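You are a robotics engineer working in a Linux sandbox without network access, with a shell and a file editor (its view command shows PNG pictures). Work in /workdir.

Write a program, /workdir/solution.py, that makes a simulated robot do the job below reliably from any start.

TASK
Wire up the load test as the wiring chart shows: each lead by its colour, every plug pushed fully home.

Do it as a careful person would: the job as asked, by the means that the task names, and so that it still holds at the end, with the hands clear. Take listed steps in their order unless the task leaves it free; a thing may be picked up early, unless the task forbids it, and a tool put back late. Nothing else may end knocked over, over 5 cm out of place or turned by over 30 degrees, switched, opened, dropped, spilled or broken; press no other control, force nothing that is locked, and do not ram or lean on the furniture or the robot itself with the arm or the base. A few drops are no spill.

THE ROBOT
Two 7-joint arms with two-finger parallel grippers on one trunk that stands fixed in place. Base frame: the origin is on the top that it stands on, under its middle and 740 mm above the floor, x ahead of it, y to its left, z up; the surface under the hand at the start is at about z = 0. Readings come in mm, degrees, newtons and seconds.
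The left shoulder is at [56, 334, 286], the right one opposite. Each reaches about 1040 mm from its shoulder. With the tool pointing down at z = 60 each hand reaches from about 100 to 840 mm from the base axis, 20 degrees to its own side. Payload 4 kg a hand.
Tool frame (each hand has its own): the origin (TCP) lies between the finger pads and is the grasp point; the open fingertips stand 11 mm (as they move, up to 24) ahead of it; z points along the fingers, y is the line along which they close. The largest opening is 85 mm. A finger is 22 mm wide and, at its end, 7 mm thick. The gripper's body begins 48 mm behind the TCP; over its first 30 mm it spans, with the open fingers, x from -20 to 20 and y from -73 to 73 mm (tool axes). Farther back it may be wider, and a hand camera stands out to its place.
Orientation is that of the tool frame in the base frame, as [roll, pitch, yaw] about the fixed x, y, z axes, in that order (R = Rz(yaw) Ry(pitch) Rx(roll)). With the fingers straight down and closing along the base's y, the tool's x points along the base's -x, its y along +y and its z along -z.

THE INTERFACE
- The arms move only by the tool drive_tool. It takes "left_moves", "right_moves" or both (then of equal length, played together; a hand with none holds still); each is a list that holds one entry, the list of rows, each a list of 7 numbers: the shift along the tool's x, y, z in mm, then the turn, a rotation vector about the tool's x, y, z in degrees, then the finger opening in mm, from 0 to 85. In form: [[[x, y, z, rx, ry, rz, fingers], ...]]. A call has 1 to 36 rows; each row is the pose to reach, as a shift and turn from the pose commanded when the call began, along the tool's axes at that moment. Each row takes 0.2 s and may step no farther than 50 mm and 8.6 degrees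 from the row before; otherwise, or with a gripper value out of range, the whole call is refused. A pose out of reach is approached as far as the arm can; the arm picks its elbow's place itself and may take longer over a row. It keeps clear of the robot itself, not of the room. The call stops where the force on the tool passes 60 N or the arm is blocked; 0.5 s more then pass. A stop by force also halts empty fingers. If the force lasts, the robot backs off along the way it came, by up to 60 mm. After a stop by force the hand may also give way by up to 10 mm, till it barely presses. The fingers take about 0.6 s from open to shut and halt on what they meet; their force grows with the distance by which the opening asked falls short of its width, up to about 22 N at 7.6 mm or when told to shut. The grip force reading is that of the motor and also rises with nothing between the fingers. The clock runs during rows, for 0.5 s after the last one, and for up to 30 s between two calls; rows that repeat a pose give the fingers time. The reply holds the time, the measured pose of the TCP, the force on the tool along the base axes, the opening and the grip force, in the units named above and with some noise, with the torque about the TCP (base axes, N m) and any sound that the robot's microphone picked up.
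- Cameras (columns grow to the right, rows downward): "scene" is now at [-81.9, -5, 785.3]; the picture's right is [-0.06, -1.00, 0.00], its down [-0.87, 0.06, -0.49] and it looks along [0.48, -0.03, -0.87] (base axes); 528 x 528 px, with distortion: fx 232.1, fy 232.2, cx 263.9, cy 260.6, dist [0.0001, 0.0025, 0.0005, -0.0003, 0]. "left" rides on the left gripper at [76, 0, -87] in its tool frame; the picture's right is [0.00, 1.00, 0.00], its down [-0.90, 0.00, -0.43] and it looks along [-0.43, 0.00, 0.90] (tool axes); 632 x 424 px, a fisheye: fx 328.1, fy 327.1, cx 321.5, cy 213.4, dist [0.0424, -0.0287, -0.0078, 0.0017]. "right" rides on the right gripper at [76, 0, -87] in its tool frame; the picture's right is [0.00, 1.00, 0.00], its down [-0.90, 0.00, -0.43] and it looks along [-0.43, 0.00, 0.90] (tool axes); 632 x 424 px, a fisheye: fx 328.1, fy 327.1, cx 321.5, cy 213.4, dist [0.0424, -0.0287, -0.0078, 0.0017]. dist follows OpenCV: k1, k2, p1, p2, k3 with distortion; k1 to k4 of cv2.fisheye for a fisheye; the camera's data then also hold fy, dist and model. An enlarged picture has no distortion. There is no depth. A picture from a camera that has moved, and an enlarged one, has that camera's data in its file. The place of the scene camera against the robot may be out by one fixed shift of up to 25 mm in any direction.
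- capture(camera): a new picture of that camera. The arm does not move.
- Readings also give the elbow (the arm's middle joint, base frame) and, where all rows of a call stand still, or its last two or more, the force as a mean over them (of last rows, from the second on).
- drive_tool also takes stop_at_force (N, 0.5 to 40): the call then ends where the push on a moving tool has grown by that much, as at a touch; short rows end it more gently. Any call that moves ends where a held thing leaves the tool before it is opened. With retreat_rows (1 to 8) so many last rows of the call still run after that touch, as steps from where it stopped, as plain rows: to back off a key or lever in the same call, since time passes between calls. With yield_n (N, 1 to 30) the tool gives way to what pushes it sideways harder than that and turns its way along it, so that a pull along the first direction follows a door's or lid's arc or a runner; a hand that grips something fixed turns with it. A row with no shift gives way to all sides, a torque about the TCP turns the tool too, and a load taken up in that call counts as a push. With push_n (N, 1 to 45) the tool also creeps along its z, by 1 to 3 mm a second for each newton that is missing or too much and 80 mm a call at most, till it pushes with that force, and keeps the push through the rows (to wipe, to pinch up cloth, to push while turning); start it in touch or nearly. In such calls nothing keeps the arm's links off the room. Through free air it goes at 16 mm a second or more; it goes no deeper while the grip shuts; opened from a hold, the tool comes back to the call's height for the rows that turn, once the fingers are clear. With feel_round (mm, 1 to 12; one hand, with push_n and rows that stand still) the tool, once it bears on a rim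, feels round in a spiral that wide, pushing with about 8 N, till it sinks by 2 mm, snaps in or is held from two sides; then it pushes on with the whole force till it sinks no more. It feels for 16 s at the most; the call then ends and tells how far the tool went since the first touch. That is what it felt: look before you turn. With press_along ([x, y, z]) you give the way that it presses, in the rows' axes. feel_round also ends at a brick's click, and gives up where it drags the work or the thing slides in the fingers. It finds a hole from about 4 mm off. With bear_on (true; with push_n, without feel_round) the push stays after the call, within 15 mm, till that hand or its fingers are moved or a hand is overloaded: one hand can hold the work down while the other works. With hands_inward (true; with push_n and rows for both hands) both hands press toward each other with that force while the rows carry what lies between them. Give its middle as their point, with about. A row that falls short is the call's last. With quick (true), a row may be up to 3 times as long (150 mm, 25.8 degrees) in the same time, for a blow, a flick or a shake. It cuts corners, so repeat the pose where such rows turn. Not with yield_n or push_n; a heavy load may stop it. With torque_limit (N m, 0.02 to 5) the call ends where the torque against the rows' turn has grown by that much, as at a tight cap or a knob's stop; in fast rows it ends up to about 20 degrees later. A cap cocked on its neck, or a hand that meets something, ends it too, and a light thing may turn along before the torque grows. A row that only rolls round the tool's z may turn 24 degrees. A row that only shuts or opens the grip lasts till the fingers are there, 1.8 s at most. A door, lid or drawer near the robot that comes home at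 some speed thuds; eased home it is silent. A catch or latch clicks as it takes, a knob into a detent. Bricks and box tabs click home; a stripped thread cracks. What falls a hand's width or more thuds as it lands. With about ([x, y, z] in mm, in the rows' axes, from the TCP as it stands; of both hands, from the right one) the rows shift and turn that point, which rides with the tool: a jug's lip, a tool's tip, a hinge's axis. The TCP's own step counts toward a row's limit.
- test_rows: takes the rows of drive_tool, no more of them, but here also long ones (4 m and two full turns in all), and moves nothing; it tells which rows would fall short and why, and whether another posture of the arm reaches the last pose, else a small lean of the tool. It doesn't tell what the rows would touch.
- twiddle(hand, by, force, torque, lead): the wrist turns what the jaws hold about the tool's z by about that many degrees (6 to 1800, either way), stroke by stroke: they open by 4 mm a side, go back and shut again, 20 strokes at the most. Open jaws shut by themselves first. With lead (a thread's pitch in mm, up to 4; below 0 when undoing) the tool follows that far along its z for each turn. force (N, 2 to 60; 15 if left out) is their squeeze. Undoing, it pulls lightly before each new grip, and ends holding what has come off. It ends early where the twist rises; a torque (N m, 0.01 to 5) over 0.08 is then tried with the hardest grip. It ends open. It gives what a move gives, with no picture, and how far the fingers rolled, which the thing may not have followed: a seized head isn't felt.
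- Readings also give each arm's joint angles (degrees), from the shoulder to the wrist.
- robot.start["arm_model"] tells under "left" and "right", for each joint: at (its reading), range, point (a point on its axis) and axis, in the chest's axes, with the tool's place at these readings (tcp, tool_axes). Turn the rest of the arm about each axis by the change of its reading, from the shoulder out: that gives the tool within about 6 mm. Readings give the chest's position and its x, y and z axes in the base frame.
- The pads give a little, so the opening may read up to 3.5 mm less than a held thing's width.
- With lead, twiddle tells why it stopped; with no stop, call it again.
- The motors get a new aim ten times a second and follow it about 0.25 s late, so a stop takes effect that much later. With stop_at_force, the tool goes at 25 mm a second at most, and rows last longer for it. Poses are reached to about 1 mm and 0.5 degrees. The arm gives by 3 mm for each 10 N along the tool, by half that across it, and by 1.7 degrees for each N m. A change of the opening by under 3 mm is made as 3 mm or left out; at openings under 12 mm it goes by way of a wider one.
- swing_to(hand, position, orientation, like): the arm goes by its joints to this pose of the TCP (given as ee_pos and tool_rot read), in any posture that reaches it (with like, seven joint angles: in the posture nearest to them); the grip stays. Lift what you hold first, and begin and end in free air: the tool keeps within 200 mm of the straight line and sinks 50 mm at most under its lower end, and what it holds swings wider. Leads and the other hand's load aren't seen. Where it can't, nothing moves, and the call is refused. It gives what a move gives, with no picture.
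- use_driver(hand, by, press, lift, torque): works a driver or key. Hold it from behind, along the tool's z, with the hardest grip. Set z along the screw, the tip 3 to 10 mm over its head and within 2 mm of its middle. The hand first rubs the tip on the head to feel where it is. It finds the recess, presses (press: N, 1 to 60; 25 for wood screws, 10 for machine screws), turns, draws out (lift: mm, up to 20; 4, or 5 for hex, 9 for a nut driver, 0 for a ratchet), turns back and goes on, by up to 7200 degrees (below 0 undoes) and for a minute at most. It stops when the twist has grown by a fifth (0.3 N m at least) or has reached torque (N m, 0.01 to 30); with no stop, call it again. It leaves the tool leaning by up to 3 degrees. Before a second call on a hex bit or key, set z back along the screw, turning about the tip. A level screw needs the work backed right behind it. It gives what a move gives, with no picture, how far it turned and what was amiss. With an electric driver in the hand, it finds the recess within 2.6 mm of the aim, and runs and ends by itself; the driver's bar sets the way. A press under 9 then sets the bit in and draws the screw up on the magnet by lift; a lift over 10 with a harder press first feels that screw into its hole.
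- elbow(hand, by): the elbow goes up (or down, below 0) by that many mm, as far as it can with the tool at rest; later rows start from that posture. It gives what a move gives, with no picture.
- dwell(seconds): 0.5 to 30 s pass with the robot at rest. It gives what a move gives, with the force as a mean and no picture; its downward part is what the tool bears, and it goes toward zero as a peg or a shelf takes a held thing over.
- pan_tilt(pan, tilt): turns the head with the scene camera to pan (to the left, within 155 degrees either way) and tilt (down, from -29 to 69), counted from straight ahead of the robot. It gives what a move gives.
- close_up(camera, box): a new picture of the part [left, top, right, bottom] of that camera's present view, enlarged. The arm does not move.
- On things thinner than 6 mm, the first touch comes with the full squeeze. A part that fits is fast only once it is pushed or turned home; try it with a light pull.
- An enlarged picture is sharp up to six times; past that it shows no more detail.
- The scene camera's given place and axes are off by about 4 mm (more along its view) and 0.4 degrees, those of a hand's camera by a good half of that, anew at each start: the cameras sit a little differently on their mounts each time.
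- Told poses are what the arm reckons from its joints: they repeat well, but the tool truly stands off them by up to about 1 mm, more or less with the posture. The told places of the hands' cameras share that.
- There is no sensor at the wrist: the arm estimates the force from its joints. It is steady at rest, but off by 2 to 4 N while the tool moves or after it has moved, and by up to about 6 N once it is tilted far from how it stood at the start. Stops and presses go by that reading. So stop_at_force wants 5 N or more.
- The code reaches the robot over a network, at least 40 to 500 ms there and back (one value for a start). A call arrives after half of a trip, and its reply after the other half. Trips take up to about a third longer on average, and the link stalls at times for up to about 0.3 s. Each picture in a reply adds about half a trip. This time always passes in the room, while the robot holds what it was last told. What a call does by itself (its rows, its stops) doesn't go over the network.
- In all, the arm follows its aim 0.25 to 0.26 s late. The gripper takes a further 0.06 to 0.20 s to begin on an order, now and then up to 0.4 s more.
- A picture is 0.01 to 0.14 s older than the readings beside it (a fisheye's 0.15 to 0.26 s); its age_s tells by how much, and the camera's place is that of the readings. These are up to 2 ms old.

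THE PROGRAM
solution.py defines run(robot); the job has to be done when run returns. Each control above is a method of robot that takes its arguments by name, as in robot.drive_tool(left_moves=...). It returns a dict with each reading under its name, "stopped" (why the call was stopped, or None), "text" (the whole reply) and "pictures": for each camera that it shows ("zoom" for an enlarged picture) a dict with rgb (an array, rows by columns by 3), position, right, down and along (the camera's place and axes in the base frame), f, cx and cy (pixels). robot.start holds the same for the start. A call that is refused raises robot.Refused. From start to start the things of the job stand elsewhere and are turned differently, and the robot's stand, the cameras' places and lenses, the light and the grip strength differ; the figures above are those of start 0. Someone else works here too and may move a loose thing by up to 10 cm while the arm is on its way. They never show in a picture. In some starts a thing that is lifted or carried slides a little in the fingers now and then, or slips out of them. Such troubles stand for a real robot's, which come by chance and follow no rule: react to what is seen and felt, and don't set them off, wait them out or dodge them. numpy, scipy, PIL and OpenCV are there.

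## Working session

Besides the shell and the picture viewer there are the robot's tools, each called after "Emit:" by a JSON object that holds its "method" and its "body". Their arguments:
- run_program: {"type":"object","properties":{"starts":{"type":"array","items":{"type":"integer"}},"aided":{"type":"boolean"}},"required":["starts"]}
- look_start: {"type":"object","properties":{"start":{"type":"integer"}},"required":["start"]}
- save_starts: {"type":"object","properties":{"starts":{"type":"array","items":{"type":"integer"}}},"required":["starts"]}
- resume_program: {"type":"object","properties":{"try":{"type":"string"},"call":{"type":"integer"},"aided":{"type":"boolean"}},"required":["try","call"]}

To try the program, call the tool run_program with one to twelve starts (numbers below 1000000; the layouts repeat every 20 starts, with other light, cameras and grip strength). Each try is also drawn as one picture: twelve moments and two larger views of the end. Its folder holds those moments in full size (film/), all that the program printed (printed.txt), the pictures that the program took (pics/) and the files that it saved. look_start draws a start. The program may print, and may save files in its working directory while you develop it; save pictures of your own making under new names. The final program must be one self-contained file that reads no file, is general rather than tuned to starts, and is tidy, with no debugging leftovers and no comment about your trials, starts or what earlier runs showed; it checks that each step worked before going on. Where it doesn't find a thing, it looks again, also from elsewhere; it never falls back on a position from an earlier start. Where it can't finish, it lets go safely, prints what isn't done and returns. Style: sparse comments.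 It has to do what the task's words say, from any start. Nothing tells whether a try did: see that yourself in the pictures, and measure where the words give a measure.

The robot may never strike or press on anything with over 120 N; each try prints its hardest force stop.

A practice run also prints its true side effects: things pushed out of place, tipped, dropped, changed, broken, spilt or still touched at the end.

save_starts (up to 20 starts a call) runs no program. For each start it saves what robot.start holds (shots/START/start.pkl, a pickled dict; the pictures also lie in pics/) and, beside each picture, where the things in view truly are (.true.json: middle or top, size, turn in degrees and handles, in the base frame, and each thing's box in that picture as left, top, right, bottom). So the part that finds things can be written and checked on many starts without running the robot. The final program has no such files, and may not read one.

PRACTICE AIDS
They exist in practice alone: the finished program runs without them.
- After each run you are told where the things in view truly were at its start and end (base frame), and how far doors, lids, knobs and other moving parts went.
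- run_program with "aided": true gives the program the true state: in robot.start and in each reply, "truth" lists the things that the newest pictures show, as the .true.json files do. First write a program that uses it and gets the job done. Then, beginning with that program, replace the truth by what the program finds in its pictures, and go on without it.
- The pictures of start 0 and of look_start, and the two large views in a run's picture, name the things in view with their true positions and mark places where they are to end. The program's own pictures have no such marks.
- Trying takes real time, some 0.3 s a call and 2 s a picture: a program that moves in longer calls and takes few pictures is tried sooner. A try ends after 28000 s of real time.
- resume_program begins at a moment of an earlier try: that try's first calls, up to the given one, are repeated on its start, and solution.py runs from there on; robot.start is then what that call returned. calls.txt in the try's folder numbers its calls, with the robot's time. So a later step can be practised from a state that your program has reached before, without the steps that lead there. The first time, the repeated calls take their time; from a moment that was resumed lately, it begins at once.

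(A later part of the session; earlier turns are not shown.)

```bash
cd /workdir; sed -n 880,1343p dev/sol.py
```

```text
            plugs += loose[:2 - len(ends)]
        note("plugs", [(p.colour[:3], p.at[:2], p.heading, p.score) for p in plugs])  #dbg
        snapshot(table, plugs)  #dbg
        return plugs

    def search(self, known):
        """Plugs that the hands' cameras see from above and the head's camera doesn't."""
        note("search")  #dbg
        plugs = list(known)
        for arm in self.arms:
            for middle in ((215, 100 * arm.side), (215, 330 * arm.side)):
                if arm.swing(pose_at((250, middle[1], 290), 0, 0)):
                    view = arm.look(box(np.r_[middle, 0], 165, 165, 0))
                    for plug in self.loose_plugs(self.table_in([view], np.subtract(middle, 175), np.add(middle, 175))):
                        if all(np.linalg.norm(plug.at - other.at) > 20 for other in plugs):
                            plugs.append(plug)
            arm.park()
        return plugs

    # ---- planning

    def entry(self, hold, socket, roll, out, lift=0):
        """The pose that has the held plug lined up, its middle so far out from the socket."""
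        heading = self.facing(socket)
        return carrying(hold, self.sockets[socket] - out * flat(heading) + lift * Z, heading, roll)

    def showing(self, hold, socket, roll):
        """The pose before the socket in which the hand's camera has only the table behind the held plug."""
        return self.entry(hold._replace(tilt=5), socket, roll, STAND_OFF + 10, -4)

    def roll_for(self, arm, hold, socket):
        """How far the hand has to lean sideways to serve this socket; None if it can't."""
        for roll in (0, 10, -10, 20, -20, 28, -28):
            poses = [self.entry(hold, socket, roll, out) for out in (BODY - 10, STAND_OFF)]
            if ease(arm.side, poses + [self.showing(hold, socket, roll)]) > 3:
                return roll
        return None

    def route(self, plan, grasp, hold):
        """The way up from a grasp, and on to the socket. A plug with a cord across its tail is first slid out from
        under it. With a landing place, the whole lead is lifted clear of the others and its free end set down there."""
        def lean(y):
            return plan.arm.side * np.clip(plan.arm.side * y / 6.5 - 8, -20, 25)

        up = [moved(grasp, SKIM * Z + run * flat(plan.plug.heading)) for run in (0, plan.slide)] if plan.slide else []
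        up.append(above(raised([grasp, *up][-1], 45), 90))
        ready = self.showing(hold, plan.socket, plan.roll)
        on = [above(moved(ready, -10 * X), 125), ready]
        if plan.landing is None:
            return up, on
        y = plan.landing[1]
        down = carrying(hold, plan.landing + (75, 0, 400), 0, lean(y) if plan.arm.side * y > 50 else 0)
        return up + [pose_at((260, y / 2, HANG), 0, 26, lean(y / 2))], [down, above((down + ready) / 2, 310)] + on

    def landing(self, ground, socket):
        """A clear place for a lead's free end, with the cord drawn nearly straight from the socket."""
        other = sum(self.wanting(self.chart[socket])) - socket
        inward = np.sign(self.sockets[other, 1] - self.sockets[socket, 1])
        angle, reach = np.array(list(product(range(-50, 71, 4), range(300, 391, 10)))).T
        places = self.sockets[socket] * (1, 1, 0) + reach[:, None] * flat(180. - inward * angle)
        merit = np.minimum(ground.table.under(ground.room, places), 60) - .15 * abs(reach - 370) - .3 * abs(angle - 35)
        merit -= .4 * np.maximum(abs(places[:, 1] - self.sockets[other, 1]) - 280, 0)
        merit[(places[:, 0] < 65) | (abs(places[:, 1]) > 260)] -= 200
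        return places[merit.argmax()], merit.max()

    def workable(self, ground, arm, plug, grips, socket, landing):
        """The cheapest grip with which this arm can take the plug all the way into the socket."""
        tried, trapped = set(), ground.crossed(plug, ground.fixed, -50)
        for cost, grip in grips:
            if grip[:2] in tried:
                continue
            tried.add(grip[:2])
            grasp = grip.pose(plug)
            hold = hold_of(grasp, plug)
            if ease(arm.side, [grasp, above(raised(grasp, 70), 190)]) < 0:
                continue
            roll = self.roll_for(arm, hold, socket)
            if roll is None:
                continue
            for turned in wrap(grasp[3]) + np.array([0, 360 * arm.side]):
                plug = plug._replace(heading=turned - grip.skew)
                grasp = grip.pose(plug)
                slide = ground.way_out(arm.side, plug, grip) if trapped else 0
                extra = abs(roll) / 30 + max(abs(turned) - 170, 0) / 100 + trapped * (1 + (SLIDE - slide) / 15)
                plan = Plan(cost + extra, arm, plug, grip, socket, roll, slide, landing)
                up, on = self.route(plan, grasp, hold)
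                if ease(arm.side, between([grasp, *up, *on], 60, 15)) > 0:
                    return plan
        return None

    def failed_grips(self, plug):
        return [grip for other, grip in self.setbacks
                if other.colour == plug.colour and np.linalg.norm(other.at - plug.at) < 25 and grip is not PINCH]

    def steps_for(self, ground, colour, plugs):
        """Ways to get on with one lead. One that is begun goes first, then those near the units, while they are free."""
        begun, steps, easiest = bool(self.plugged(colour)), [], np.inf
        for plug in plugs:
            failed = self.failed_grips(plug)
            grips = sorted((cost + sum(1.5 + .7 * (abs(grip.skew - f.skew) < 15) + .7 * (grip.tilt == f.tilt)
                                       for f in failed), grip) for cost, grip in ground.grips(plug))
            for arm, socket in product(self.arms, self.wanting(colour)):
                landing, merit = (None, 0) if begun else self.landing(ground, socket)
                plan = self.workable(ground, arm, plug, grips, socket, landing)
                if plan:
                    easiest = min(easiest, plan.cost)
                    urge = -8 if begun else (self.row - plug.at[0]) / 45 - merit / 40
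                    steps.append(Step(plan.cost + urge, partial(self.connect, plan)))
        if easiest > 3:
            for cost, do in filter(None, (self.sweep_for(ground, colour, plugs), self.haul_for(ground, colour, plugs))):
                steps.append(Step(cost + 2 * self.tries[colour] - 8 * begun, do))
        return steps

    def sweep_for(self, ground, colour, plugs):
        """A stroke of the fingertips over the table that draws a plug away from the units by its cord."""
        points, headings = ground.cord(colour)
        points = points[(abs(headings - 90) < 45) & (abs(self.row - points[:, 0] - 62) < 38)]
        away = [np.linalg.norm(points - plug.at, axis=1) for plug in plugs if plug.at[0] > self.row - 80]
        if not away:
            return None
        merit = -abs(np.min(away, axis=0) - 42 - 15 * self.tries[colour]) - .1 * points[:, 0]
        for point in points[np.argsort(-merit)][:100:2]:
            corner = Hold(np.array([-11, 0, -FINGERTIP]), 30)
            start = carrying(corner, np.array([min(point[0] + 10, self.row - 21.5), point[1], 0]), 0)
            end = moved(start, -85 * X)
            path = between([above(moved(start, -16 * X), 190), start, end, above(end, 190)], 20, 10)
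            arm = max(self.arms, key=lambda arm: ease(arm.side, path))
            fingers = path[:, None, :3] + box((0, 0, 5), 0, 24, FINGERTIP + 5) @ attitude(*start[3:]).T
            if ease(arm.side, path) > 0 and (ground.table.under(ground.hard[0], fingers) <= fingers[..., 2] + 1).all():
                return Step(-2, partial(self.sweep, arm, colour, start, end))
        return None

    def stretches(self, ground, colour, plugs):
        """Places to pinch a lead's cord as (cost, length of the end beyond, place), best first."""
        points, headings = ground.cord(colour)
        origin = [*self.sockets[self.plugged(colour)], np.array([self.row - 150, 0, SIDE])][0]
        found = []
        for point, heading in list(zip(points, headings))[::len(points) // 40 + 1]:
            end = min((plug.at - point for plug in plugs), key=np.linalg.norm, default=130 * unit(point - origin))
            spot = Plug(colour, point, heading + 180 * (end @ flat(heading) < 0), 0)
            off = abs(np.linalg.norm(end) - 48) if plugs else 350 - np.linalg.norm(point - origin)
            again = sum(np.linalg.norm(other.at - point) < 20 for other, grip in self.setbacks if grip is PINCH)
            found.append((ground.hindrance(spot, *PINCH.points()) + off / 50 + 2 * again, np.linalg.norm(end), spot))
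        return sorted((each for each in found if each[0] < 9), key=lambda each: each[0])

    def haul_for(self, ground, colour, plugs):
        """A way to lift a lead by a free stretch of its cord, and lay the plug next to that stretch in the open."""
        places = grid(self.row * X, X, np.arange(-190, -99, 10.), Y, np.arange(-220, 221, 10.)).reshape(-1, 3)
        side = self.sockets[self.wanting(colour), 1].mean() / 2
        merit = np.minimum(ground.table.under(ground.room, places), 50) - abs(places[:, 1] - side) / 8
        for cost, length, spot in self.stretches(ground, colour, plugs)[:10]:
            headroom = np.full(len(places), min(length + 70, 200))
            for anchor in self.sockets[self.plugged(colour)]:
                tether = max(np.linalg.norm(spot.at - anchor), LEAD - 1.6 * length) - 60
                slack = tether ** 2 - (np.linalg.norm(places - anchor, axis=1) + 40) ** 2
                headroom = np.minimum(headroom, 60 + np.sign(slack) * np.sqrt(abs(slack)))
            short = np.maximum(60 - headroom, 0)
            best = (merit + headroom / 4 - 3 * short - np.linalg.norm(places - spot.at, axis=1) / 30).argmax()
            if short[best] > 80:
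                continue
            for heading, flip, arm in product((0, 45, -45, 90, -90), (0, 180, -180), self.arms):
                grasp = PINCH.pose(spot._replace(heading=wrap(spot.heading) + flip))
                lay = pose_at(places[best] - 40 * flat(heading) + 38 * Z, heading + flip, 0)
                top = max(headroom[best], 60)
                way = [raised(grasp, 25), above((3 * grasp + lay) / 4, .7 * top), above(lay, top), lay]
                if ease(arm.side, between([above(grasp, 190), grasp, *way, above(lay, 200)], 60, 15)) > 0:
                    return Step(cost + 4 + short[best] / 40, partial(self.haul, arm, spot, grasp, way))
        return None

    def next_step(self):
        """Checks the bench as it is now and returns what to do next, or None."""
        views = self.overview()
        self.follow_units()
        table = self.table_in(views, (-30, -520), (int(self.row) + 40, 480))
        for socket in range(len(self.chart)):
            seen = self.stands_in(views, table.white, socket)
            if seen != (socket in self.done):
                if not self.inspect(socket):
                    self.done.discard(socket)
                elif seen and self.tries[socket] < 3:
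                    return partial(self.press_again, socket)
        for each in UNITS:
            out = max(self.row - self.sockets[list(each.sockets), 0].min(), 1.5 * abs(self.facing(each.sockets[0])))
            if out > (18 if self.done.issuperset(each.sockets) else 6) and self.tries[each.name] < 3:
                return partial(self.seat, each)
        plugs = self.loose_plugs(table)
        self.ground = ground = Ground(table, self, plugs)
        for looked_again in (False, True):
            steps = [step for colour in self.unfinished()
                     for step in self.steps_for(ground, colour, [plug for plug in plugs if plug.colour == colour])]
            note("steps", [(s.do.func.__name__, s.cost) for s in sorted(steps, key=lambda s: s.cost)[:4]])  #dbg
            best = min(steps, key=lambda step: step.cost, default=Step(0, None)).do
            missing = len(self.chart) - len(self.done) - len(plugs)
            if looked_again or not missing or best and best.func != self.haul:
                return best
            plugs = self.search(plugs)

    # ---- doing

    def pick(self, plan):
        """Takes the plug and returns how it lies in the hand, or None."""
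        arm, grip, plug = plan.arm, plan.grip, plan.plug
        lookout = raised(grip.pose(plug), 70)
        arm.opening = grip.opening
        plug = arm.reach(above(lookout, 190)) and arm.glide(lookout) and self.look_closely(arm, plug)
        if not plug:
            return None
        grasp = grip.pose(plug)
        arm.glide(raised(grasp, 25))
        if not arm.glide(grasp, step=5, stop_at_force=10) and arm.pose()[2] > grasp[2] + 3:
            note("blocked", arm.pose()[2] - grasp[2])  #dbg
            return None
        for _ in range(3):
            arm.fingers(0)
            if abs(grip.skew) > 15 or arm.reading("finger_gap") > 12.4:
                arm.fingers(18, 0)
            note("gripped", arm.pose() - grasp, arm.reading("finger_gap"))  #dbg
            if not 11 < arm.reading("finger_gap") < 12.7:
                return None
            hold = hold_of(arm.pose(), plug)
            hold = self.look_at_hold(arm, hold._replace(at=hold.at * (1, 0, 1)), plug.colour, lying_hold)
            if hold is None:
                return None
            if .5 < hold.at[0] < 10:
                return hold
            plug = plug._replace(at=held(arm.pose(), hold))
            arm.fingers(18)
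            arm.glide(moved(arm.pose(), (hold.at[0] - np.clip(hold.at[0], 3, 5)) * flat(grasp[3])))
        return None

    def look_closely(self, arm, expected):
        view = arm.look(box(expected.at, 45, 45, 0))
        table = Table([view], expected.at[:2] - 55, expected.at[:2] + 55)
        near = [plug for plug in table.plugs(expected.colour)
                if np.linalg.norm(plug.at - expected.at) < 16 and abs(wrap(plug.heading - expected.heading)) < 25]
        if not near:
            note("not seen", table.plugs(expected.colour))  #dbg
            return None
        at, heading = near[0].at, expected.heading + wrap(near[0].heading - expected.heading)
        change, cover = fit_outline(view, likeness(view.rgb / table.white, expected.colour),
                                    lambda c: (at + c * (1, 1, 0), attitude(heading + c[2])), (1.5, 1.5, 4))
        plug = expected._replace(at=at + change * (1, 1, 0), heading=heading + change[2])
        hidden = foreign(view.rgb[outline(view, plug.at, attitude(plug.heading)) > 0] / table.white, plug.colour)
        note("closely", plug.at - expected.at, plug.heading - expected.heading, cover)  #dbg
        if hidden > .03: note("hidden", hidden)  #dbg
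        overlay(view, plug.at, attitude(plug.heading))  #dbg
        return plug if cover > .55 and hidden < .037 * (1 + len(self.failed_grips(expected))) else None

    def look_at_hold(self, arm, hold, colour, measure):
        pose = arm.pose()
        axes = attitude(*pose[3:]) @ attitude(0, -hold.tilt)
        view = arm.look(held(pose, hold) + box(np.zeros(3), 32, 14, 10) @ axes.T)
        keep(dict(pose=pose, picture=view.picture, position=view.position, hold=tuple(hold), colour=colour, lying=measure is lying_hold))  #dbg
        seen = measure(view, pose, hold, colour)  #dbg
        overlay(view, held(pose, seen or hold), attitude(*pose[3:]) @ attitude(0, -(seen or hold).tilt))  #dbg
        return seen  #dbg
        return measure(view, pose, hold, colour)

    def look_at_socket(self, arm, socket):
        """The socket's middle as this hand's camera has it, or None."""
        view = arm.look(box(self.sockets[socket], 1, 26, 26))
        step = .25
        span = np.arange(-24, 24, step)
        places = grid(self.sockets[socket], Z, span, flat(self.facing(socket) + 90), span)
        metal = np.log(np.maximum(view.sample(places).min(-1), 0) + 10)
        rim = [ring_match(metal, step, [(2.7, 3.2, 1), (*band, -1)]) for band in ((-1, 2.1), (3.9, 5.5))]
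        score = np.minimum(*rim) + .5 * ring_scores(view, places, step)[socket % 2]
        score[np.linalg.norm(places - self.sockets[socket], axis=-1) > 13] = -1
        best = np.unravel_index(score.argmax(), score.shape)
        note("ring", socket, places[best] - self.sockets[socket], score[best])  #dbg
        height = SOCKET_Z + np.clip(places[best][2] - SOCKET_Z, -1.5, 1.5)
        return view.slide(places[best], Z, height) if score[best] > .35 else None

    def push_home(self, plan, hold):
        """Lines the plug up by eye and pushes it in. Returns whether it snapped, and its hold if it stayed out."""
        arm, socket = plan.arm, plan.socket
        heading = self.facing(socket)
        way = flat(heading)

        def short():
            return (hole - held(arm.pose(), hold)) @ way - BODY

        for attempt in range(3):
            if attempt:
                arm.glide(self.showing(hold, socket, plan.roll), step=10)
            seen = arm.holding() and self.look_at_hold(arm, hold, plan.plug.colour, carried_hold)
            if not (seen and -1 < seen.tilt < 36 and -4 < seen.at[0] < 13):
                break
            hold = leaning(seen, max(seen.tilt, 7))  # keeps the gripper's body off the unit
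            arm.glide(self.entry(hold._replace(tilt=17), socket, plan.roll, STAND_OFF, 2), step=10)
            hole = self.look_at_socket(arm, socket)
            if hole is None:
                break
            for out in (TIP + 11, TIP + 8):
                arm.glide(carrying(hold, hole - out * way, heading, plan.roll), step=10)
            self.snapped = False
            arm.press(32 * way, 11)
            note("pushed", 11, self.snapped, short())  #dbg
            if RIM - 3 < short() <= RIM:
                arm.press(32 * way, 18)
                note("pushed", 18, self.snapped, short())  #dbg
            if short() > RIM - 3 and not self.snapped:
                arm.bear(way, 9, feel_round=5 + attempt)
                note("felt", short())  #dbg
            stuck = short()
            if stuck < RIM:
                return self.drive_in(arm, hole, way, short), None
            arm.glide(moved(arm.pose(), (min(stuck, 16) - 30) * way), step=5)
            # The camera tells least about depth; the touch on the rim makes up for it.
            sight = unit(hold.at - arm.lens_at)
            error = np.clip(stuck - TIP + BODY, -6, 6) / (sight @ attitude(0, -hold.tilt)[:, 0])
            hold = hold._replace(at=hold.at + error * sight)
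        return False, hold

    def drive_in(self, arm, hole, way, short=lambda: 0):
        """Pushes a plug that is in its socket till it snaps. A stiff one is rocked, and gripped anew."""
        phase = np.linspace(0, 4 * np.pi, 21)[1:, None]
        rocking = np.sin(phase / 4) * (4 * np.sin(phase) * np.cross(Z, way) + 2 * np.cos(phase) * Z)
        stalled = arm.pose()
        for force in (24, 34):
            if force > 24 and arm.holding() and not self.snapped:
                arm.fingers(16)
                arm.glide(stalled, step=3, stop_at_force=8)
                arm.fingers(0)
            if arm.holding() and not self.snapped:
                arm.press((force + 10) * way, force)
                stalled = arm.pose()
                note("pushed", force, self.snapped, short())  #dbg
            if arm.holding() and not self.snapped:
                arm.bear(way, force + 4, rocking, hole)
                note("pushed", force + 4, self.snapped, short())  #dbg
        return self.snapped

    def set_down(self, arm, hold):
        """Lays a plug that is still in the hand on a clear spot of the table, away from the units."""
        here = arm.pose()
        near = np.array([self.row - 120, np.clip(here[1], -230, 230), SIDE + 3])
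        spots = grid(near, X, np.arange(-50, 21, 10.), Y, np.arange(-50, 51, 10.)).reshape(-1, 3)
        room = np.min([self.ground.table.under(self.ground.room, spots + k * flat(here[3])) for k in (-25, 0, 25)], 0)
        down = carrying(hold, spots[(np.minimum(room, 25) - np.linalg.norm(spots - near, axis=1) / 6).argmax()], here[3])
        arm.glide(above(here, 60), above(down, max(here[2] - 50, 60)), above(down, 50), step=20)
        arm.glide(down, step=5, stop_at_force=8)

    def connect(self, plan):
        arm, home = plan.arm, False
        note("PLAN", arm.name, plan.plug, plan.grip, plan.socket, plan.roll, plan.landing, "slide", plan.slide, plan.cost)  #dbg
        hold = self.pick(plan)
        if hold:
            up, on = self.route(plan, arm.pose(), hold)
            if arm.glide(*up, step=20, stop_at_force=12) and arm.glide(*on, step=20):
                home, hold = self.push_home(plan, hold)
            else: note("hooked", arm.pose(), self.state["stopped"])  #dbg
            if hold and arm.holding():
                self.set_down(arm, hold)
        if home:
            self.done.add(plan.socket)
        else:
            note("FAILED")  #dbg
            self.setbacks.append((plan.plug, plan.grip))
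        arm.let_go()

    def press_again(self, socket):
        """Pushes home a plug that stands in its socket without having been heard to snap in."""
        note("AGAIN", socket)  #dbg
        self.tries[socket] += 1
        plug = Plug(None, np.zeros(3), 0., 0)
        hold, way = hold_of(Grip(0, 11, 2.5, .5).pose(plug), plug), flat(self.facing(socket))
        for arm in self.arms:
            roll = self.roll_for(arm, hold, socket)
            if roll is not None:
                break
        grasp = self.entry(hold, socket, roll or 0, BODY + 5)
        arm.opening, self.snapped = 24, False
        if (arm.reach(raised(grasp, 150)) and arm.glide(raised(grasp, 30))
                and arm.glide(grasp, step=5, stop_at_force=10)):
            arm.fingers(0)
            if self.drive_in(arm, self.sockets[socket], way) or arm.holding():
                self.done.add(socket)
        arm.let_go()

    def seat(self, each):
        """Eases a unit that stands out of the row back to the rail, which then takes the push of the plugs."""
        note("SEAT", each.name, self.sockets[list(each.sockets), 0], self.facing(each.sockets[0]))  #dbg
        self.tries[each.name] += 1
        face = self.sockets[list(each.sockets)].mean(0)
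        ways = []
        for arm, tilt, roll in product(self.arms, (30, 22, 15), (0, 15, -15)):
            start = carrying(Hold(11 * X - FINGERTIP * Z, tilt), np.array([face[0] - 18, face[1], 56]), 0, roll)
            path = [above(moved(start, -15 * X), 210), moved(start, 25 * Z), start]
            ways.append((min(ease(arm.side, between([path[0], *path], 40, 10)), 15) - abs(roll) / 5, arm, path))
        _, arm, path = max(ways, key=lambda way: way[0])
        if arm.reach(path[0]):
            arm.fingers(0)
            if arm.glide(*path[1:], step=20, stop_at_force=10):
                arm.press((self.row - face[0] + 58) * X, 40)
                arm.glide(moved(arm.pose(), (-20, 0, 25)))
        arm.let_go()

    def sweep(self, arm, colour, start, end):
        note("SWEEP", arm.name, colour, start, end[0])  #dbg
        self.tries[colour] += 1
        arm.opening = 8
        near = moved(start, (-16, 0, 28))
        if arm.reach(above(near, 190)) and arm.glide(near):
            arm.glide(moved(start, (-1, 0, 10)), start, step=5, stop_at_force=8)
            arm.glide(end, step=5, stop_at_force=9)
            arm.glide(moved(arm.pose(), (8, 0, 40)))
        arm.let_go()

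    def haul(self, arm, spot, grasp, way):
        note("HAUL", arm.name, spot.colour, grasp, way[-1])  #dbg
        self.tries[spot.colour] += 1
        self.setbacks.append((spot, PINCH))
        arm.opening = PINCH.opening
        if arm.reach(above(grasp, 190)) and arm.glide(way[0]):
            arm.glide(grasp, step=5, stop_at_force=8)
            arm.fingers(0)
            note("pinched", arm.pose()[2], arm.reading("finger_gap"))  #dbg
            if .5 < arm.reading("finger_gap") < 4.3 and not arm.glide(*way, step=20, stop_at_force=12):
                note("hooked", arm.pose(), self.state["stopped"])  #dbg
                arm.glide(np.r_[arm.pose()[:2], way[-1][2], arm.pose()[3:]], step=10, stop_at_force=10)
        arm.let_go()

    def prepare(self):
        for arm in self.arms:
            here = arm.pose()
            arm.glide(np.r_[min(here[0], 420), here[1], 420, here[3:]])
            arm.park()
            arm.calibrate()
        if not self.find_sockets():
            return "the sockets were not found, so nothing is wired"
        return None if self.find_chart() else "the chart could not be read, so nothing is wired"

    def wire(self):
        for turn in range(len(self.chart) + PATIENCE, -1, -1):
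            checkpoint(self)  #dbg
            try:
                step = self.next_step()
                if not step or not turn:
                    break
                step()
            except self.robot.Refused as why:
                print(f"A move was refused: {why}")
                self.withdraw()
        return "; ".join(f"the {self.chart[socket]} lead is not in the {each.name}"
                         for each in UNITS for socket in each.sockets if socket not in self.done)

    def withdraw(self):
        """Lowers what a hand still holds, and takes both hands away."""
        for arm in self.arms:
            with suppress(self.robot.Refused):
                if arm.holding():
                    self.set_down(arm, Hold((SIDE - FINGERTIP) * Z, 11))
                arm.let_go()


def run(robot):
    cell = Cell(robot)
    try:
        left = cell.prepare() or cell.wire()
    except robot.Refused as why:
        cell.withdraw()
        left = f"nothing is wired, as a move was refused ({why})"
    print(f"Not done: {left}." if left else "All ten plugs are home.")
```

```bash
cd /workdir; cat dev/dbg.py; cat dev/brief.py; cat dev/t11.py; cat dev/ed.py; cat dev/load.py
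```

```text
import time, json, pickle, cv2, numpy as np
LOG=[None]; CALLS=[0]; T0=time.time(); LAST={}
def fmt(v):
    if isinstance(v,np.ndarray) and v.ndim==0: v=float(v)
    if isinstance(v,np.ndarray): return '['+' '.join(fmt(x) for x in v)+']'
    if isinstance(v,(float,np.floating)): return '%.2f'%v if abs(v)<1 else '%.1f'%v
    if isinstance(v,(list,tuple)): return '('+' '.join(fmt(x) for x in v)+')'
    return str(v)
def note(*a):
    with open('log.txt','a') as f: f.write('%03d '%CALLS[0]+' '.join(fmt(x) for x in a)+'\n')
def overlay(view,at,axes):
    import sys
    sol=LAST['mod']; m=sol['outline'](view,at,axes); im=np.uint8(view.rgb).copy()
    cs,_=cv2.findContours(m,cv2.RETR_EXTERNAL,cv2.CHAIN_APPROX_NONE); cv2.drawContours(im,cs,-1,(255,0,255),1)
    cv2.circle(im,tuple(int(v) for v in view.project(at+30*axes[:,0])),3,(0,255,255),-1)
    cv2.imwrite('o%03d.jpg'%CALLS[0],im[:,:,::-1])
    T=LAST.get('truth')
    if T:
        P=[np.array(t['centre']) for t in T if 'plug' in t['name']]
        if P: c=at+3*axes[:,0]; t=min((t for t in T if 'plug' in t['name']),key=lambda t:np.linalg.norm(t['centre']-c)); note('   err',c-t['centre'],'pitch',round(float(abs(np.degrees(np.arcsin(axes[2,0]))))),abs(90-t['tilt']))
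def snapshot(table,plugs):
    im=np.uint8(np.clip(table.rgb*150,0,255)).copy()
    for p in plugs:
        a=(p.at[:2]-table.low)[::-1]; d=np.array([np.sin(np.radians(p.heading)),np.cos(np.radians(p.heading))])
        cv2.line(im,tuple(int(v) for v in a+18*d),tuple(int(v) for v in a+40*d),(255,0,255),1)
    cv2.imwrite('t%03d.jpg'%CALLS[0],im[::-1,::-1,::-1])
def keep(d):
    d['truth']=LAST.get('truth'); pickle.dump(d,open('k%03d.pkl'%CALLS[0],'wb'))
def checkpoint(c):
    D={k:v for k,v in c.__dict__.items() if k not in('robot','arms','eye','state','setbacks','ground')}
    D['setbacks']=[(tuple(p),tuple(g)) for p,g in c.setbacks]
    pickle.dump(dict(D=D,eye=(c.eye.picture,c.eye.position),state={k:v for k,v in c.state.items() if k not in('pictures','truth')},
        arms=[{k:v for k,v in a.__dict__.items() if k!='cell'} for a in c.arms]),open('c%03d.pkl'%CALLS[0],'wb'))
def restore(ns,robot,path):
    d=pickle.load(open(path,'rb')); c=object.__new__(ns['Cell']); c.__dict__.update(d['D']); c.robot=robot; c.state=d['state']
    c.setbacks=[(ns['Plug'](*p),ns['PINCH'] if tuple(g)==(0,0,0,0) else ns['Grip'](*g)) for p,g in c.setbacks]
    c.eye=ns['View'](d['eye'][0]); c.eye.position=d['eye'][1]; c.arms=[]
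    for a in d['arms']:
        arm=object.__new__(ns['Arm']); arm.__dict__.update(a); arm.cell=c; c.arms.append(arm)
    if 'tries' not in d['D']:
        c.tries=ns['Counter'](); c.surveyed=c.sockets.copy(); c.row=np.percentile(c.sockets[:,0],80); c.tops=None
    CALLS[0]=int(path[-7:-4]); return c
def film(cell):
    pass
class Proxy:
    def __init__(s,r): s._r=r; s.start=r.start; s.Refused=r.Refused
    def __getattr__(s,name):
        f=getattr(s._r,name)
        def call(**kw):
            CALLS[0]+=1
            r=f(**kw)
            h=kw.get('hand') or ('left' if 'left_moves' in kw else 'right' if 'right_moves' in kw else None)
            T=r.get('truth')
            if T is not None and name in('close_up','capture'): LAST['truth']=T['things'] if isinstance(T,dict) else T
            if h:
                extra=[l[:170] for l in r['text'].split('\n') if not l.startswith(('clock','left_','right_','chest','head','stops so far','left joints','right joints'))]
                o={k:v for k,v in kw.items() if k in('stop_at_force','push_n','feel_round')}
                with open('moves.txt','a') as g: g.write('%03d %.0f %s %s %s F%s g%.1f q%s el%s %s %s\n'%(CALLS[0],r['clock'],name[:5],h[0],fmt(np.array(r[h+'_ee_pos'])),fmt(np.array(r[h+'_wrist_force'])),r[h+'_finger_gap'],np.int32(r[h+'_joint angles']),np.int32(r[h+'_elbow']),o or '',extra or ''))
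            return r
        return call
def launch(robot,path='/workdir/dev/sol.py',entry=None):
    import traceback, shutil
    shutil.copy(path,'sol_used.py')
    ns=dict(note=note,overlay=overlay,snapshot=snapshot,film=film,keep=keep,checkpoint=checkpoint,__name__='sol'); exec(compile(open(path).read(),'sol.py','exec'),ns); LAST['mod']=ns
    try: (entry or (lambda ns,r: ns['run'](r)))(ns,Proxy(robot))
    except Exception: traceback.print_exc(limit=-3); note(traceback.format_exc())
    note('real',time.time()-T0)
def auto(robot,tweak=None):
    if robot.start['clock']<1: return launch(robot)
    import glob
    best=None
    for f in glob.glob('/workdir/runs/*/c[0-9]*.pkl'):
        s=pickle.load(open(f,'rb'))['state']; d=abs(s['clock']-robot.start['clock'])
        if best is None or d<best[0]: best=(d,f)
    note('resume',*best)
    def entry(ns,r):
        c=restore(ns,r,best[1]); c.state={**c.state,**{k:v for k,v in robot.start.items() if k!='pictures'}}
        if tweak: tweak(ns,c)
        print(c.wire())
    launch(robot,entry=entry)
def biased(robot,biases,limit=99):
    def entry(ns,r):
        f=ns['carried_hold']; n=[0]
        def g(view,pose,hold,colour):
            h=f(view,pose,hold,colour)
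            if h is None: return h
            b=biases[n[0]%len(biases)]; n[0]+=1; note('bias',b)
            level=ns['attitude'](0,-h.tilt); tilt=h.tilt+b[0]
            tip=h.at+level@(30,0,b[1])
            return ns['Hold'](tip-30*ns['attitude'](0,-tilt)[:,0],tilt)
        ns['carried_hold']=g
        ns['PATIENCE']=limit-10
        ns['run'](r)
    launch(robot,entry=entry)
import sys,re
for run in sys.argv[1:]:
    print('==',run.split('/')[-1]); line=''
    for l in open(run+'/log.txt'):
        if not re.match(r'\d\d\d+ ',l):
            if 'Error' in l: line+=' '+l.strip()
            continue
        n,k,*r=l.split(); r=' '.join(r) if r else ''
        nums=re.findall(r'-?\d+\.?\d*',r)
        if k=='PLAN':
            if line: print(line)
            m=re.match(r'(\w)\w+ \((\w{3})\w* \[(\S+) (\S+) \S+ (\S+) \S+ \(([^)]*)\) (\d) (\S+) (\S)',r)
            line='%s %s %s(%.0f,%.0f,%.0f) [%s]>%s%s'%(n,m[1],m[2],float(m[3]),float(m[4]),float(m[5]),' '.join('%g'%float(x) for x in m[6].split()),m[7],'' if m[9]=='N' else 'H')
            if float(nums[-2]): line+=' slide'+nums[-2]
            if float(nums[-1])>3: line+=' c'+nums[-1]
        elif k in('SWEEP','HAUL','SEAT','AGAIN'): print(line); line='%s %s %s'%(n,k,re.sub(r'\.\d+','',r)[:62])
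        elif k=='gripped' and not 11.6<float(nums[-1])<12.4: line+=' g'+nums[-1]
        elif k=='pinched': line+=' g'+nums[-1]
        elif k=='lying' and (abs(float(nums[0]))>2.5 or float(nums[-1])<.4 or float(nums[1])>.05): line+=' ly%.0f'%float(nums[0])+('/%s/%s'%tuple(nums[1:]) if float(nums[-1])<.4 or float(nums[1])>.05 else '')
        elif k=='hold' and (max(abs(float(x)) for x in nums[:2])>2.5 or abs(float(nums[2]))>7 or float(nums[-1])<.5): line+=' h(%.0f,%.0f,%.0f)/%s'%(*map(float,nums[:3]),nums[-1])
        elif k=="bias": line+=" B"+r
        elif k=="felt": line+=' f%.0f'%float(nums[0])
        elif k=='pushed': line+=' t%.0f'%float(nums[1]) if nums[0]=='11' and 'True' not in r else ' %s+'%nums[0] if 'True' in r else ' %s:%.0f'%(nums[0],float(nums[1]))
        elif k=='ring' and (float(nums[-1])<.5 or abs(float(nums[3]))>2.5): line+=' ring'+r[1:]
        elif k=='check' and float(nums[1])<.45: line+=' ck%s=%s'%(nums[0],nums[1])
        elif k=='unit' and (max(abs(float(x)) for x in nums[1:])>3 or float(nums[0])<.8): line+=' '+r[:3]+'(%s)'%' '.join('%g'%float(x) for x in nums)
        elif k in('blocked','hooked'): line+=' %s%.0f'%(k,float(nums[0 if k=='blocked' else 2]))
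        elif k in('FAILED','hidden','not','swing','Traceback','search','inspect'): line+=' '+k
        elif k=='real': line+='\nreal '+r
    print(line)
    for l in open(run+'/moves.txt'):
        if 'leant' in l: print(l[:200])
# offline next_step from checkpoints: run, call numbers
import sys,glob,json,time,pickle; sys.path.insert(0,'dev')
from util import load as L
from load import *
def nt(*a):
    if a[0] in('steps','check','search'): say('   ',*a)
ns=module(nt); globals().update({k:v for k,v in ns.items() if not k.startswith('__')})
for arg in sys.argv[1:]:
    run,_,ns_=arg.partition(':'); run=glob.glob(f'runs/*{run}')[-1]
    z=sorted(glob.glob(run+'/pics/*zoom.png')); zz=[f for f in z if json.load(open(f[:-3]+'json'))['position'][2]>700]
    cps=sorted(glob.glob(run+'/c*.pkl')); new='tries' in pickle.load(open(cps[0],'rb'))['D']; per=3 if new else 2
    zz=zz[len(zz)-per*len(cps):]
    for i,cp in enumerate(cps):
        if ns_ and cp[-7:-4] not in ns_.split(','): continue
        c=dbg.restore(ns,None,cp); V=[View(L(f),c.shift) for f in zz[per*i:per*i+2]]
        c.overview=lambda:V; c.follow_units=lambda:None; c.inspect=lambda s:s in c.done; c.search=lambda p:(say('    search'),p)[1]
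        print(cp[9:]); t=time.time(); d=c.next_step()
        if d and d.func.__name__=='connect': p=d.args[0]; say('    ',p.arm.name,p.plug.colour,p.plug.at[:2],p.plug.heading,p.grip,p.socket,'slide',p.slide,'t',time.time()-t)
        elif d: say('    ',d.func.__name__,[a.name if isinstance(a,Arm) else a for a in d.args][:3],d.args[-1][-1] if d.func.__name__=='haul' else '',time.time()-t)
class Ed:
    def __init__(s,p='/workdir/dev/sol.py'): s.p=p; s.s=open(p).read()
    def rep(s,a,b,n=1):
        assert s.s.count(a)==n,(a,s.s.count(a)); s.s=s.s.replace(a,b)
    def cut(s,a,b,new):
        i=s.s.index(a); j=s.s.index(b,i) if b else len(s.s); s.s=s.s[:i]+new+s.s[j:]
    def save(s): compile(s.s,s.p,'exec'); open(s.p,'w').write(s.s)
import sys; sys.path.insert(0,'/workdir/dev')
import dbg
def quiet(*a,**k): pass
def module(note=quiet,overlay=quiet):
    ns=dict(note=note,overlay=overlay,snapshot=quiet,film=quiet,keep=quiet,checkpoint=quiet,__name__='sol'); exec(compile(open('/workdir/dev/sol.py').read(),'/workdir/dev/sol.py','exec'),ns); dbg.LAST['mod']=ns; return ns
def say(*a): print(' '.join(dbg.fmt(x) for x in a))
```

```bash
cd /workdir; python3 dev/brief.py runs/021_start131 runs/021_start136 runs/021_start130 runs/021_start135| cut -c1-220; grep -h "would meet\|found no way\|fall\|fell" runs/021_*/moves.txt runs/019_*/moves.txt | cut -c1-330 | head -30
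```

```text
== 021_start131

026 SEAT load [351 351] -0 loa(0.98 1 17 -2)
037 l blu(262,219,108) [0 11 2.5 0.5]>5H t6 24+ loa(0.98 1 17 -2)
061 l blu(157,-132,-48) [0 11 2.5 0.5]>9 t3 24:2 28+ loa(0.97 1 14 -2)
084 SWEEP left green [301 -193 26 0 30 0] 216 loa(0.97 1 14 -2)
095 r red(292,-67,-90) [10 11 2.5 4.2]>0H t6 24+ swing swing sup(0.64 0 3 0) boa(0.31 7 -74 57) loa(0.95 0 14 -1) ck0=0.00 swing swing inspect ck5=0.00 swing inspect
127 r red(193,95,-72) [0 11 2.5 4.2]>2 blocked8 FAILED loa(0.97 0 14 -1)
138 r red(194,94,-72) [-40 17 2.5 0.5]>2 c5.4 ly16 g12.9 FAILED loa(0.97 0 14 -1)
156 r red(182,63,-90) [0 11 2.5 4.2]>2 t7 24+ loa(0.97 1 14 -2)
178 l yel(214,132,84) [0 11 2.5 0.5]>4H t6 24+ loa(0.97 1 14 -2)
201 r yel(163,-102,-48) [-20 11 2.5 0.5]>6 ly5 t6 24+ loa(0.97 1 14 -2)
224 r bla(219,-158,-78) [0 11 2.5 0.5]>1H t7 24+ loa(0.97 1 14 -2)
247 r bla(172,79,-48) [0 11 2.5 0.5]>3 t7 24+ loa(0.97 1 14 -2)
269 l gre(219,-238,246) [0 11 2.5 0.5]>8H t4 24:-3 28+ loa(0.98 0 14 -2)
294 l gre(188,30,54) [0 17 2.5 0.5]>7 ly8 t2 24+ loa(0.98 0 14 -2)
real 1058.8
== 021_start136
026 r blu(259,-190,-84) [0 11 2.5 0.5]>5H t15 f6 24:5 28+
051 l blu(140,-136,-54) [20 11 2.5 0.5]>9 t6 24+
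074 r red(267,-52,-102) [0 11 2.5 0.5]>0H t15 f6 24:3 28+
099 r red(190,159,-84) [0 11 2.5 0.5]>2 ly18 ly-6 h(-0,0,-10)/1.0 t0 24+
130 r bla(229,340,72) [-10 11 2.5 0.5]>1H ly2/0.03/0.30 t5 24+
154 r gre(300,-156,-96) [20 24 2.5 0.5]>8H ly4 t5 24+
178 l gre(219,125,66) [0 11 2.5 0.5]>7 11+ search
209 HAUL right black [252 312 24 -180 0 0] [228 220 38 0 0 0] g1.7 hooked47
221 r bla(139,242,12) [40 24 2.5 4.2]>3 c3.3 hidden ly-9 g0.00 FAILED
239 r bla(148,249,24) [20 24 2.5 4.2]>3 c5.0 ly-14 g0.00 FAILED
257 r bla(152,254,48) [20 11 2.5 4.2]>3 c5.0 g12.5 ly-5 g2.3 FAILED
275 r bla(157,260,60) [0 24 2.5 4.2]>3 c5.0 ly-7/0.00/0.14 FAILED
288 HAUL right black [114 214 24 20 0 0] [208 120 38 0 0 0] g2.3
299 r bla(265,146,42) [0 11 2.5 0.5]>3 ly6 t3 24:2 28+
322 HAUL right yellow [165 248 24 250 0 0] [138 30 38 180 0 0] g2.6
333 r yel(215,44,0) [0 11 2.5 0.5]>6H t4 24+ search
366 r yel(145,140,48) [-10 11 2.5 0.5]>4 t3 24+
real 1309.4
== 021_start130

026 SWEEP right green [324 121 26 0 30 0] 239
037 r red(302,290,72) [-20 11 2.5 0.5]>0H t6 24:4 28+
063 r red(176,101,-42) [0 11 2.5 4.2]>2 t5 24:2 28+
086 l gre(279,160,84) [10 11 2.5 0.5]>8H t6 24+
109 l gre(167,-74,36) [0 24 2.5 0.5]>7 ly4 t1 24:1 28+
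132 l yel(174,190,84) [0 17 2.5 0.5]>4H t6 24+
156 l yel(160,-91,-30) [20 11 6 0.5]>6 ly4 ly4 t1 24+
184 r bla(173,-126,-102) [0 11 2.5 0.5]>1H t4 24+
207 r bla(170,81,-42) [0 11 2.5 0.5]>3 t4 24+
229 r blu(257,190,72) [-20 11 2.5 0.5]>9H slide90 hidden FAILED
238 HAUL left blue [233 -187 24 90 0 0] [138 -70 38 180 0 0] g2.9 hooked98 amm(0.97 -11 -56 -3) loa(0.98 -8 -34 13)
250 SEAT ammeter [317 308] -10 amm(0.97 -7 -6 -2) loa(0.98 -7 -34 13)
261 SEAT load [340 334] -6 amm(0.98 -6 -6 -2) loa(0.98 0 1 10)
272 l blu(216,-143,-30) [0 11 2.5 4.2]>5H ly6/0.27/0.43 FAILED amm(0.98 -6 -6 -2) loa(0.98 0 1 10)
285 l blu(218,-146,-30) [20 17 2.5 0.5]>5H hidden FAILED amm(0.98 -6 -6 -2) loa(0.98 0 1 10)
294 l blu(259,206,84) [0 17 2.5 0.5]>5H slide50 c5.4 hidden ly0/0.22/0.91 FAILED amm(0.98 -6 -6 -2) loa(0.98 0 1 10)
307 l blu(261,207,78) [20 24 2.5 0.5]>5H slide90 c5.0 hidden FAILED amm(0.98 -6 -6 -2) loa(0.98 0 1 10)
316 HAUL right blue [245 132 24 250 0 0] [148 -50 38 180 0 0] g2.9 amm(0.98 -6 -6 -2) loa(0.98 0 1 10)
327 l blu(222,-44,-6) [0 17 2.5 4.2]>5H t5 24+ amm(0.98 -6 -6 -2) loa(0.98 0 1 10)
350 l blu(171,-150,-54) [0 11 2.5 4.2]>9 t16 f13 h(-2,-3,23)/0.63 t17 f12 24:9 28+ amm(0.98 -6 -6 -2) loa(0.98 0 1 10)
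real 1313.8
== 021_start135
026 r gre(241,-176,-90) [0 11 2.5 0.5]>8H t4 24+
049 r gre(159,61,30) [-40 11 2.5 0.5]>7 ly4 t2 24+
072 r bla(208,366,84) [-20 11 2.5 0.5]>1H t6 24:6 28+
098 r bla(166,103,-30) [0 11 2.5 0.5]>3 t4 24:3 28+
121 r red(229,-93,-90) [0 11 2.5 0.5]>0H slide90 hidden FAILED
130 SWEEP right red [259 208 26 0 30 0] 174
141 l yel(177,-258,-78) [10 17 2.5 0.5]>4H t5 24+
164 r yel(164,-85,-42) [-20 11 2.5 4.2]>6 g12.5 ly3 t4 24+
187 HAUL right red [203 279 24 50 0 0] [177 220 38 0 0 0] g2.9
198 r red(227,229,6) [0 11 2.5 0.5]>2H ly5 t4 24:2 28+
222 r red(148,79,-42) [30 17 2.5 4.2]>0 c4.1 ly7 t4 24+
245 HAUL right blue [106 76 24 -100 0 0] [157 60 38 0 0 0] g2.4
256 l blu(217,52,222) [10 11 2.5 4.2]>5H ly8 ly3 h(-2,-1,-19)/1.1 FAILED
280 l blu(195,125,18) [20 17 2.5 4.2]>5H ly6 t16 f8 24:8 28+
306 l blu(124,-127,174) [0 11 2.5 4.2]>9 h(3,4,-1)/0.81 t11 18:11 f8 24:7 28:6 FAILED
real 1390.0
313 730 drive r [340.7 310.8 184.7] F[-0.70 2.4 -0.10] g23.9 q[ 66  62 -18  26  24  90 105] el[215  10 479]  ['right hand out of reach, approached as far as the arm can: row 5 (row 5: the arm would meet the other arm; short by 14.0 mm and 0.0 degrees)']
093 233 drive r [339.8 308.0 200.0] F[0.40 -0.10 1.2] g23.7 q[ 74  59  16  31  -4  86 113] el[160  18 501]  ['right hand out of reach, approached as far as the arm can: row 1 (row 1: the arm would meet the other arm; short by 33.0 mm and 0.0 degrees)']
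059 141 drive r [359.8 308.5 191.2] F[-2.5 -0.30 -1.2] g24.1 q[ 68  61  -1  26  10  88 110] el[200  12 486]  ['right hand out of reach, approached as far as the arm can: row 5 (row 5: the arm would meet the other arm; short by 10.0 mm and 0.0 degrees)']
116 275 drive r [331.9 308.6 221.3] F[1.7 1.0 -0.70] g24.1 q[ 87  67  83  31 -62  98 127] el[ 91  60 441]  ['right hand out of reach, approached as far as the arm can: row 1 (row 1: the arm would meet the other arm; short by 11.0 mm and 0.0 degrees)']
174 389 drive r [336.8 175.2 170.5] F[2.0 -0.20 -1.1] g24.1 q[ 84  41  33  77 -14  60 127] el[ 92 -47 597]  ['right hand out of reach, approached as far as the arm can: row 5 (row 5: the arm would meet the other arm; short by 30.0 mm and 0.0 degrees)', 'stops so far: 1, the hardest at 60 N']
095 222 drive r [360.4 312.2 186.4] F[-0.40 0.30 -1.1] g24.0 q[ 71  64   3  22  12  91 110] el[183  28 467]  ['right hand out of reach, approached as far as the arm can: row 5 (row 5: the arm would meet the other arm; short by 16.0 mm and 0.0 degrees)']
097 223 drive r [360.3 312.1 185.8] F[-0.40 0.80 -1.2] g24.0 q[ 71  64   3  22  12  91 110] el[183  28 467]  ['right hand out of reach, approached as far as the arm can: row 1 (row 1: the arm would meet the other arm; short by 30.0 mm and 0.0 degrees)']
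150 377 drive r [337.7 312.1 187.3] F[-0.10 -0.60 0.00] g24.1 q[ 70  61  -1  27  11  88 108] el[188  17 487]  ['right hand out of reach, approached as far as the arm can: row 5 (row 5: the arm would meet the other arm; short by 12.0 mm and 0.0 degrees)']
165 502 drive r [369.2 308.6 185.1] F[-0.20 -1.0 -0.50] g24.0 q[ 63  65 -28  21  34  92 107] el[237   9 460]  ['right hand out of reach, approached as far as the arm can: row 5 (row 5: the arm would meet the other arm; short by 15.0 mm and 0.0 degrees)', 'the right forearm leant on something, up to 7 N']
056 160 drive r [342.4 306.6 190.0] F[0.70 0.20 -0.80] g24.1 q[ 63  62 -26  26  29  90 105] el[231   2 481]  ['right hand out of reach, approached as far as the arm can: row 5 (row 5: the arm would meet the other arm; short by 10.0 mm and 0.0 degrees)']
255 728 drive l [176.3 -259.0 112.5] F[-0.50 3.5 0.30] g12.1 q[ 82  46   0  72   7  57 114] el[107  26 573]  ['left hand out of reach, approached as far as the arm can: row 8 (row 8: the arm would meet the other arm; short by 20.0 mm and 5.0 degrees)']
277 768 drive l [175.9 -230.8 92.0] F[2.8 1.4 1.0] g24.0 q[82 46 -3 78 15 55 86] el[105  28 575]  ['left hand out of reach, approached as far as the arm can: row 3 (row 3: the arm would meet the other arm; short by 20.0 mm and 0.0 degrees)']
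296 803 drive l [174.9 -229.7 94.5] F[1.6 0.90 1.6] g24.0 q[83 46 -1 78 14 55 87] el[100  29 577]  ['left hand out of reach, approached as far as the arm can: row 3 (row 3: the arm would meet the other arm; short by 17.0 mm and 0.0 degrees)']
315 838 drive l [175.2 -230.5 76.7] F[0.20 1.2 0.60] g24.0 q[84 48  0 78 14 53 86] el[ 96  20 567]  ['left hand out of reach, approached as far as the arm can: row 2 (row 2: the arm would meet the other arm; short by 6.0 mm and 0.0 degrees)']
454 1108 drive l [321.0 -308.4 189.1] F[0.10 -0.50 -0.60] g24.0 q[ 64  62 -28  28  30  91 104] el[224  -2 484]  ['left hand out of reach, approached as far as the arm can: row 5 (row 5: the arm would meet the other arm; short by 13.0 mm and 0.0 degrees)']
```

```bash
cd /workdir; grep -h "swing refused" runs/021_*/log.txt runs/019_*/log.txt | cut -c1-300 | head -20; awk '$1>=104 && $1<=150' runs/021_start131/moves.txt | cut -c1-260
```

```text
092 swing refused it found no way there; nothing moved
094 swing refused it found no way there; nothing moved
115 swing refused it found no way there; nothing moved
117 swing refused it found no way there; nothing moved
123 swing refused it found no way there; nothing moved
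125 swing refused it found no way there; nothing moved
126 swing refused it found no way there; nothing moved
096 swing refused it found no way there; nothing moved
104 252 drive r [217.2 207.2 309.4] F[-0.10 1.1 -1.3] g12.0 q[ 64  36 -28  58  24  87  91] el[ 172 -106  625]  
105 256 drive r [296.2 308.2 57.2] F[1.7 0.10 0.90] g12.0 q[ 63  65 -24  45  28  71  96] el[234  11 460]  
107 258 drive r [301.3 308.8 61.2] F[0.80 -0.60 0.00] g12.0 q[ 70  62 -17  52  35  66  87] el[193  18 479]  
109 259 drive r [317.3 308.8 58.0] F[-0.30 0.70 0.80] g12.0 q[ 66  64 -20  49  33  67  92] el[216  14 470]  
110 260 drive r [319.7 308.6 57.8] F[0.40 0.70 0.00] g12.0 q[ 66  64 -20  48  33  68  92] el[218  14 468]  
111 264 drive r [337.8 309.0 58.7] F[-0.40 -0.40 1.7] g12.0 q[ 65  65 -20  45  32  69  95] el[227  13 461] {'stop_at_force': 11} ["stopped in row 15 (right hand): the force on the tool changed by as much as was asked; the commanded pose now lies on the row's l
112 268 drive r [343.4 309.1 58.6] F[0.40 3.0 -0.10] g12.0 q[ 64  66 -20  45  32  69  96] el[231  13 458] {'stop_at_force': 24} ['heard: snap', "stopped in row 14 (right hand): the force on the tool changed by as much as was asked; the commanded pose now lies 
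113 269 drive r [343.6 308.9 58.6] F[1.5 1.4 0.10] g24.1 q[ 64  65 -20  45  32  69  95] el[229  13 460]  
114 270 drive r [332.0 309.2 199.9] F[1.1 0.70 -1.0] g24.1 q[ 67  59 -21  32  30  87 101] el[206   0 501]  
116 275 drive r [331.9 308.6 221.3] F[1.7 1.0 -0.70] g24.1 q[ 87  67  83  31 -62  98 127] el[ 91  60 441]  ['right hand out of reach, approached as far as the arm can: row 1 (row 1: the arm would meet the other arm; short by 11.0 mm and 0.0 degrees)']
121 284 swing l [396.1 208.1 210.5] F[-0.10 0.60 -0.30] g24.1 q[  4  14 -18 110   5  56 154] el[161 328 694]  
124 286 drive l [396.0 208.8 400.8] F[-0.80 1.0 -0.40] g24.1 q[  2   6 -19  82   2  90 157] el[105 333 703]  
128 294 swing r [186.7 114.6 190.3] F[2.3 0.60 0.20] g24.1 q[73 33 -6 83  9 73 24] el[ 132 -108  636]  
129 296 drive r [186.5 114.1 98.0] F[0.00 1.2 0.10] g24.1 q[73 40 -6 89 11 59 22] el[143 -68 604]  
131 297 drive r [186.0 105.9 54.5] F[0.50 -0.50 0.40] g24.1 q[73 44 -6 93 11 52 20] el[148 -52 589]  
132 299 drive r [188.2 101.8 37.4] F[1.1 1.2 0.60] g24.1 q[73 45 -5 94 12 50 20] el[150 -44 581] {'stop_at_force': 10} ["stopped in row 7 (right hand): the force on the tool changed by as much as was asked; the commanded pose now lies on the row's line, as far
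133 300 drive r [188.2 101.8 37.4] F[1.3 1.2 0.30] g24.1 q[73 45 -5 94 12 50 20] el[150 -44 581]  
134 302 drive r [185.0 110.3 200.1] F[-0.40 1.0 -1.8] g24.1 q[72 32 -8 83  9 74 22] el[ 135 -115  639]  
135 310 swing r [419.6 -395.4 492.3] F[2.7 0.10 0.10] g24.1 q[ 15 -12  10  91  17  75 149] el[ -27 -359  695]  
139 323 swing r [204.1 121.6 189.8] F[0.80 1.2 0.40] g24.1 q[67 40 -8 71  3 84 -6] el[170 -79 605]  
140 324 drive r [205.3 120.4 93.9] F[0.60 0.70 -0.40] g37.2 q[67 47 -7 78  4 71 -7] el[185 -46 570]  
142 326 drive r [194.0 109.3 50.1] F[1.2 0.00 0.30] g37.2 q[67 49 -7 83  3 63 -9] el[189 -36 559]  
143 328 drive r [192.5 102.5 27.1] F[1.2 0.60 0.50] g37.2 q[ 67  51  -7  85   4  60 -10] el[190 -28 549] {'stop_at_force': 10} 
144 329 drive r [193.0 101.8 27.5] F[0.60 1.4 -0.70] g12.0 q[ 67  51  -7  85   4  60 -10] el[190 -29 549]  ['stops so far: 1, the hardest at 60 N', 'stopped in row 1 (right hand): the force on the tool passed its limit at 60 N (the readings are from after the 
145 330 drive r [193.0 102.3 29.0] F[0.70 1.5 -0.40] g12.3 q[ 67  51  -7  85   4  60 -10] el[188 -30 550]  ['stops so far: 1, the hardest at 60 N']
147 332 drive r [193.0 102.2 28.9] F[0.80 1.2 -0.90] g17.9 q[ 67  51  -7  85   4  60 -10] el[188 -30 550]  ['stops so far: 1, the hardest at 60 N']
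148 333 drive r [187.4 90.4 28.7] F[0.90 0.90 -0.80] g17.9 q[ 67  49  -7  88   4  58 -10] el[186 -34 557]  ['stops so far: 1, the hardest at 60 N']
149 334 drive r [187.4 90.4 28.7] F[0.90 1.0 -0.80] g12.0 q[ 67  49  -7  88   4  58 -10] el[186 -34 557]  ['stops so far: 1, the hardest at 60 N']
150 336 drive r [187.4 90.5 28.7] F[0.90 1.0 -0.80] g12.9 q[ 67  49  -7  88   4  58 -10] el[186 -34 557]  ['stops so far: 1, the hardest at 60 N']
```

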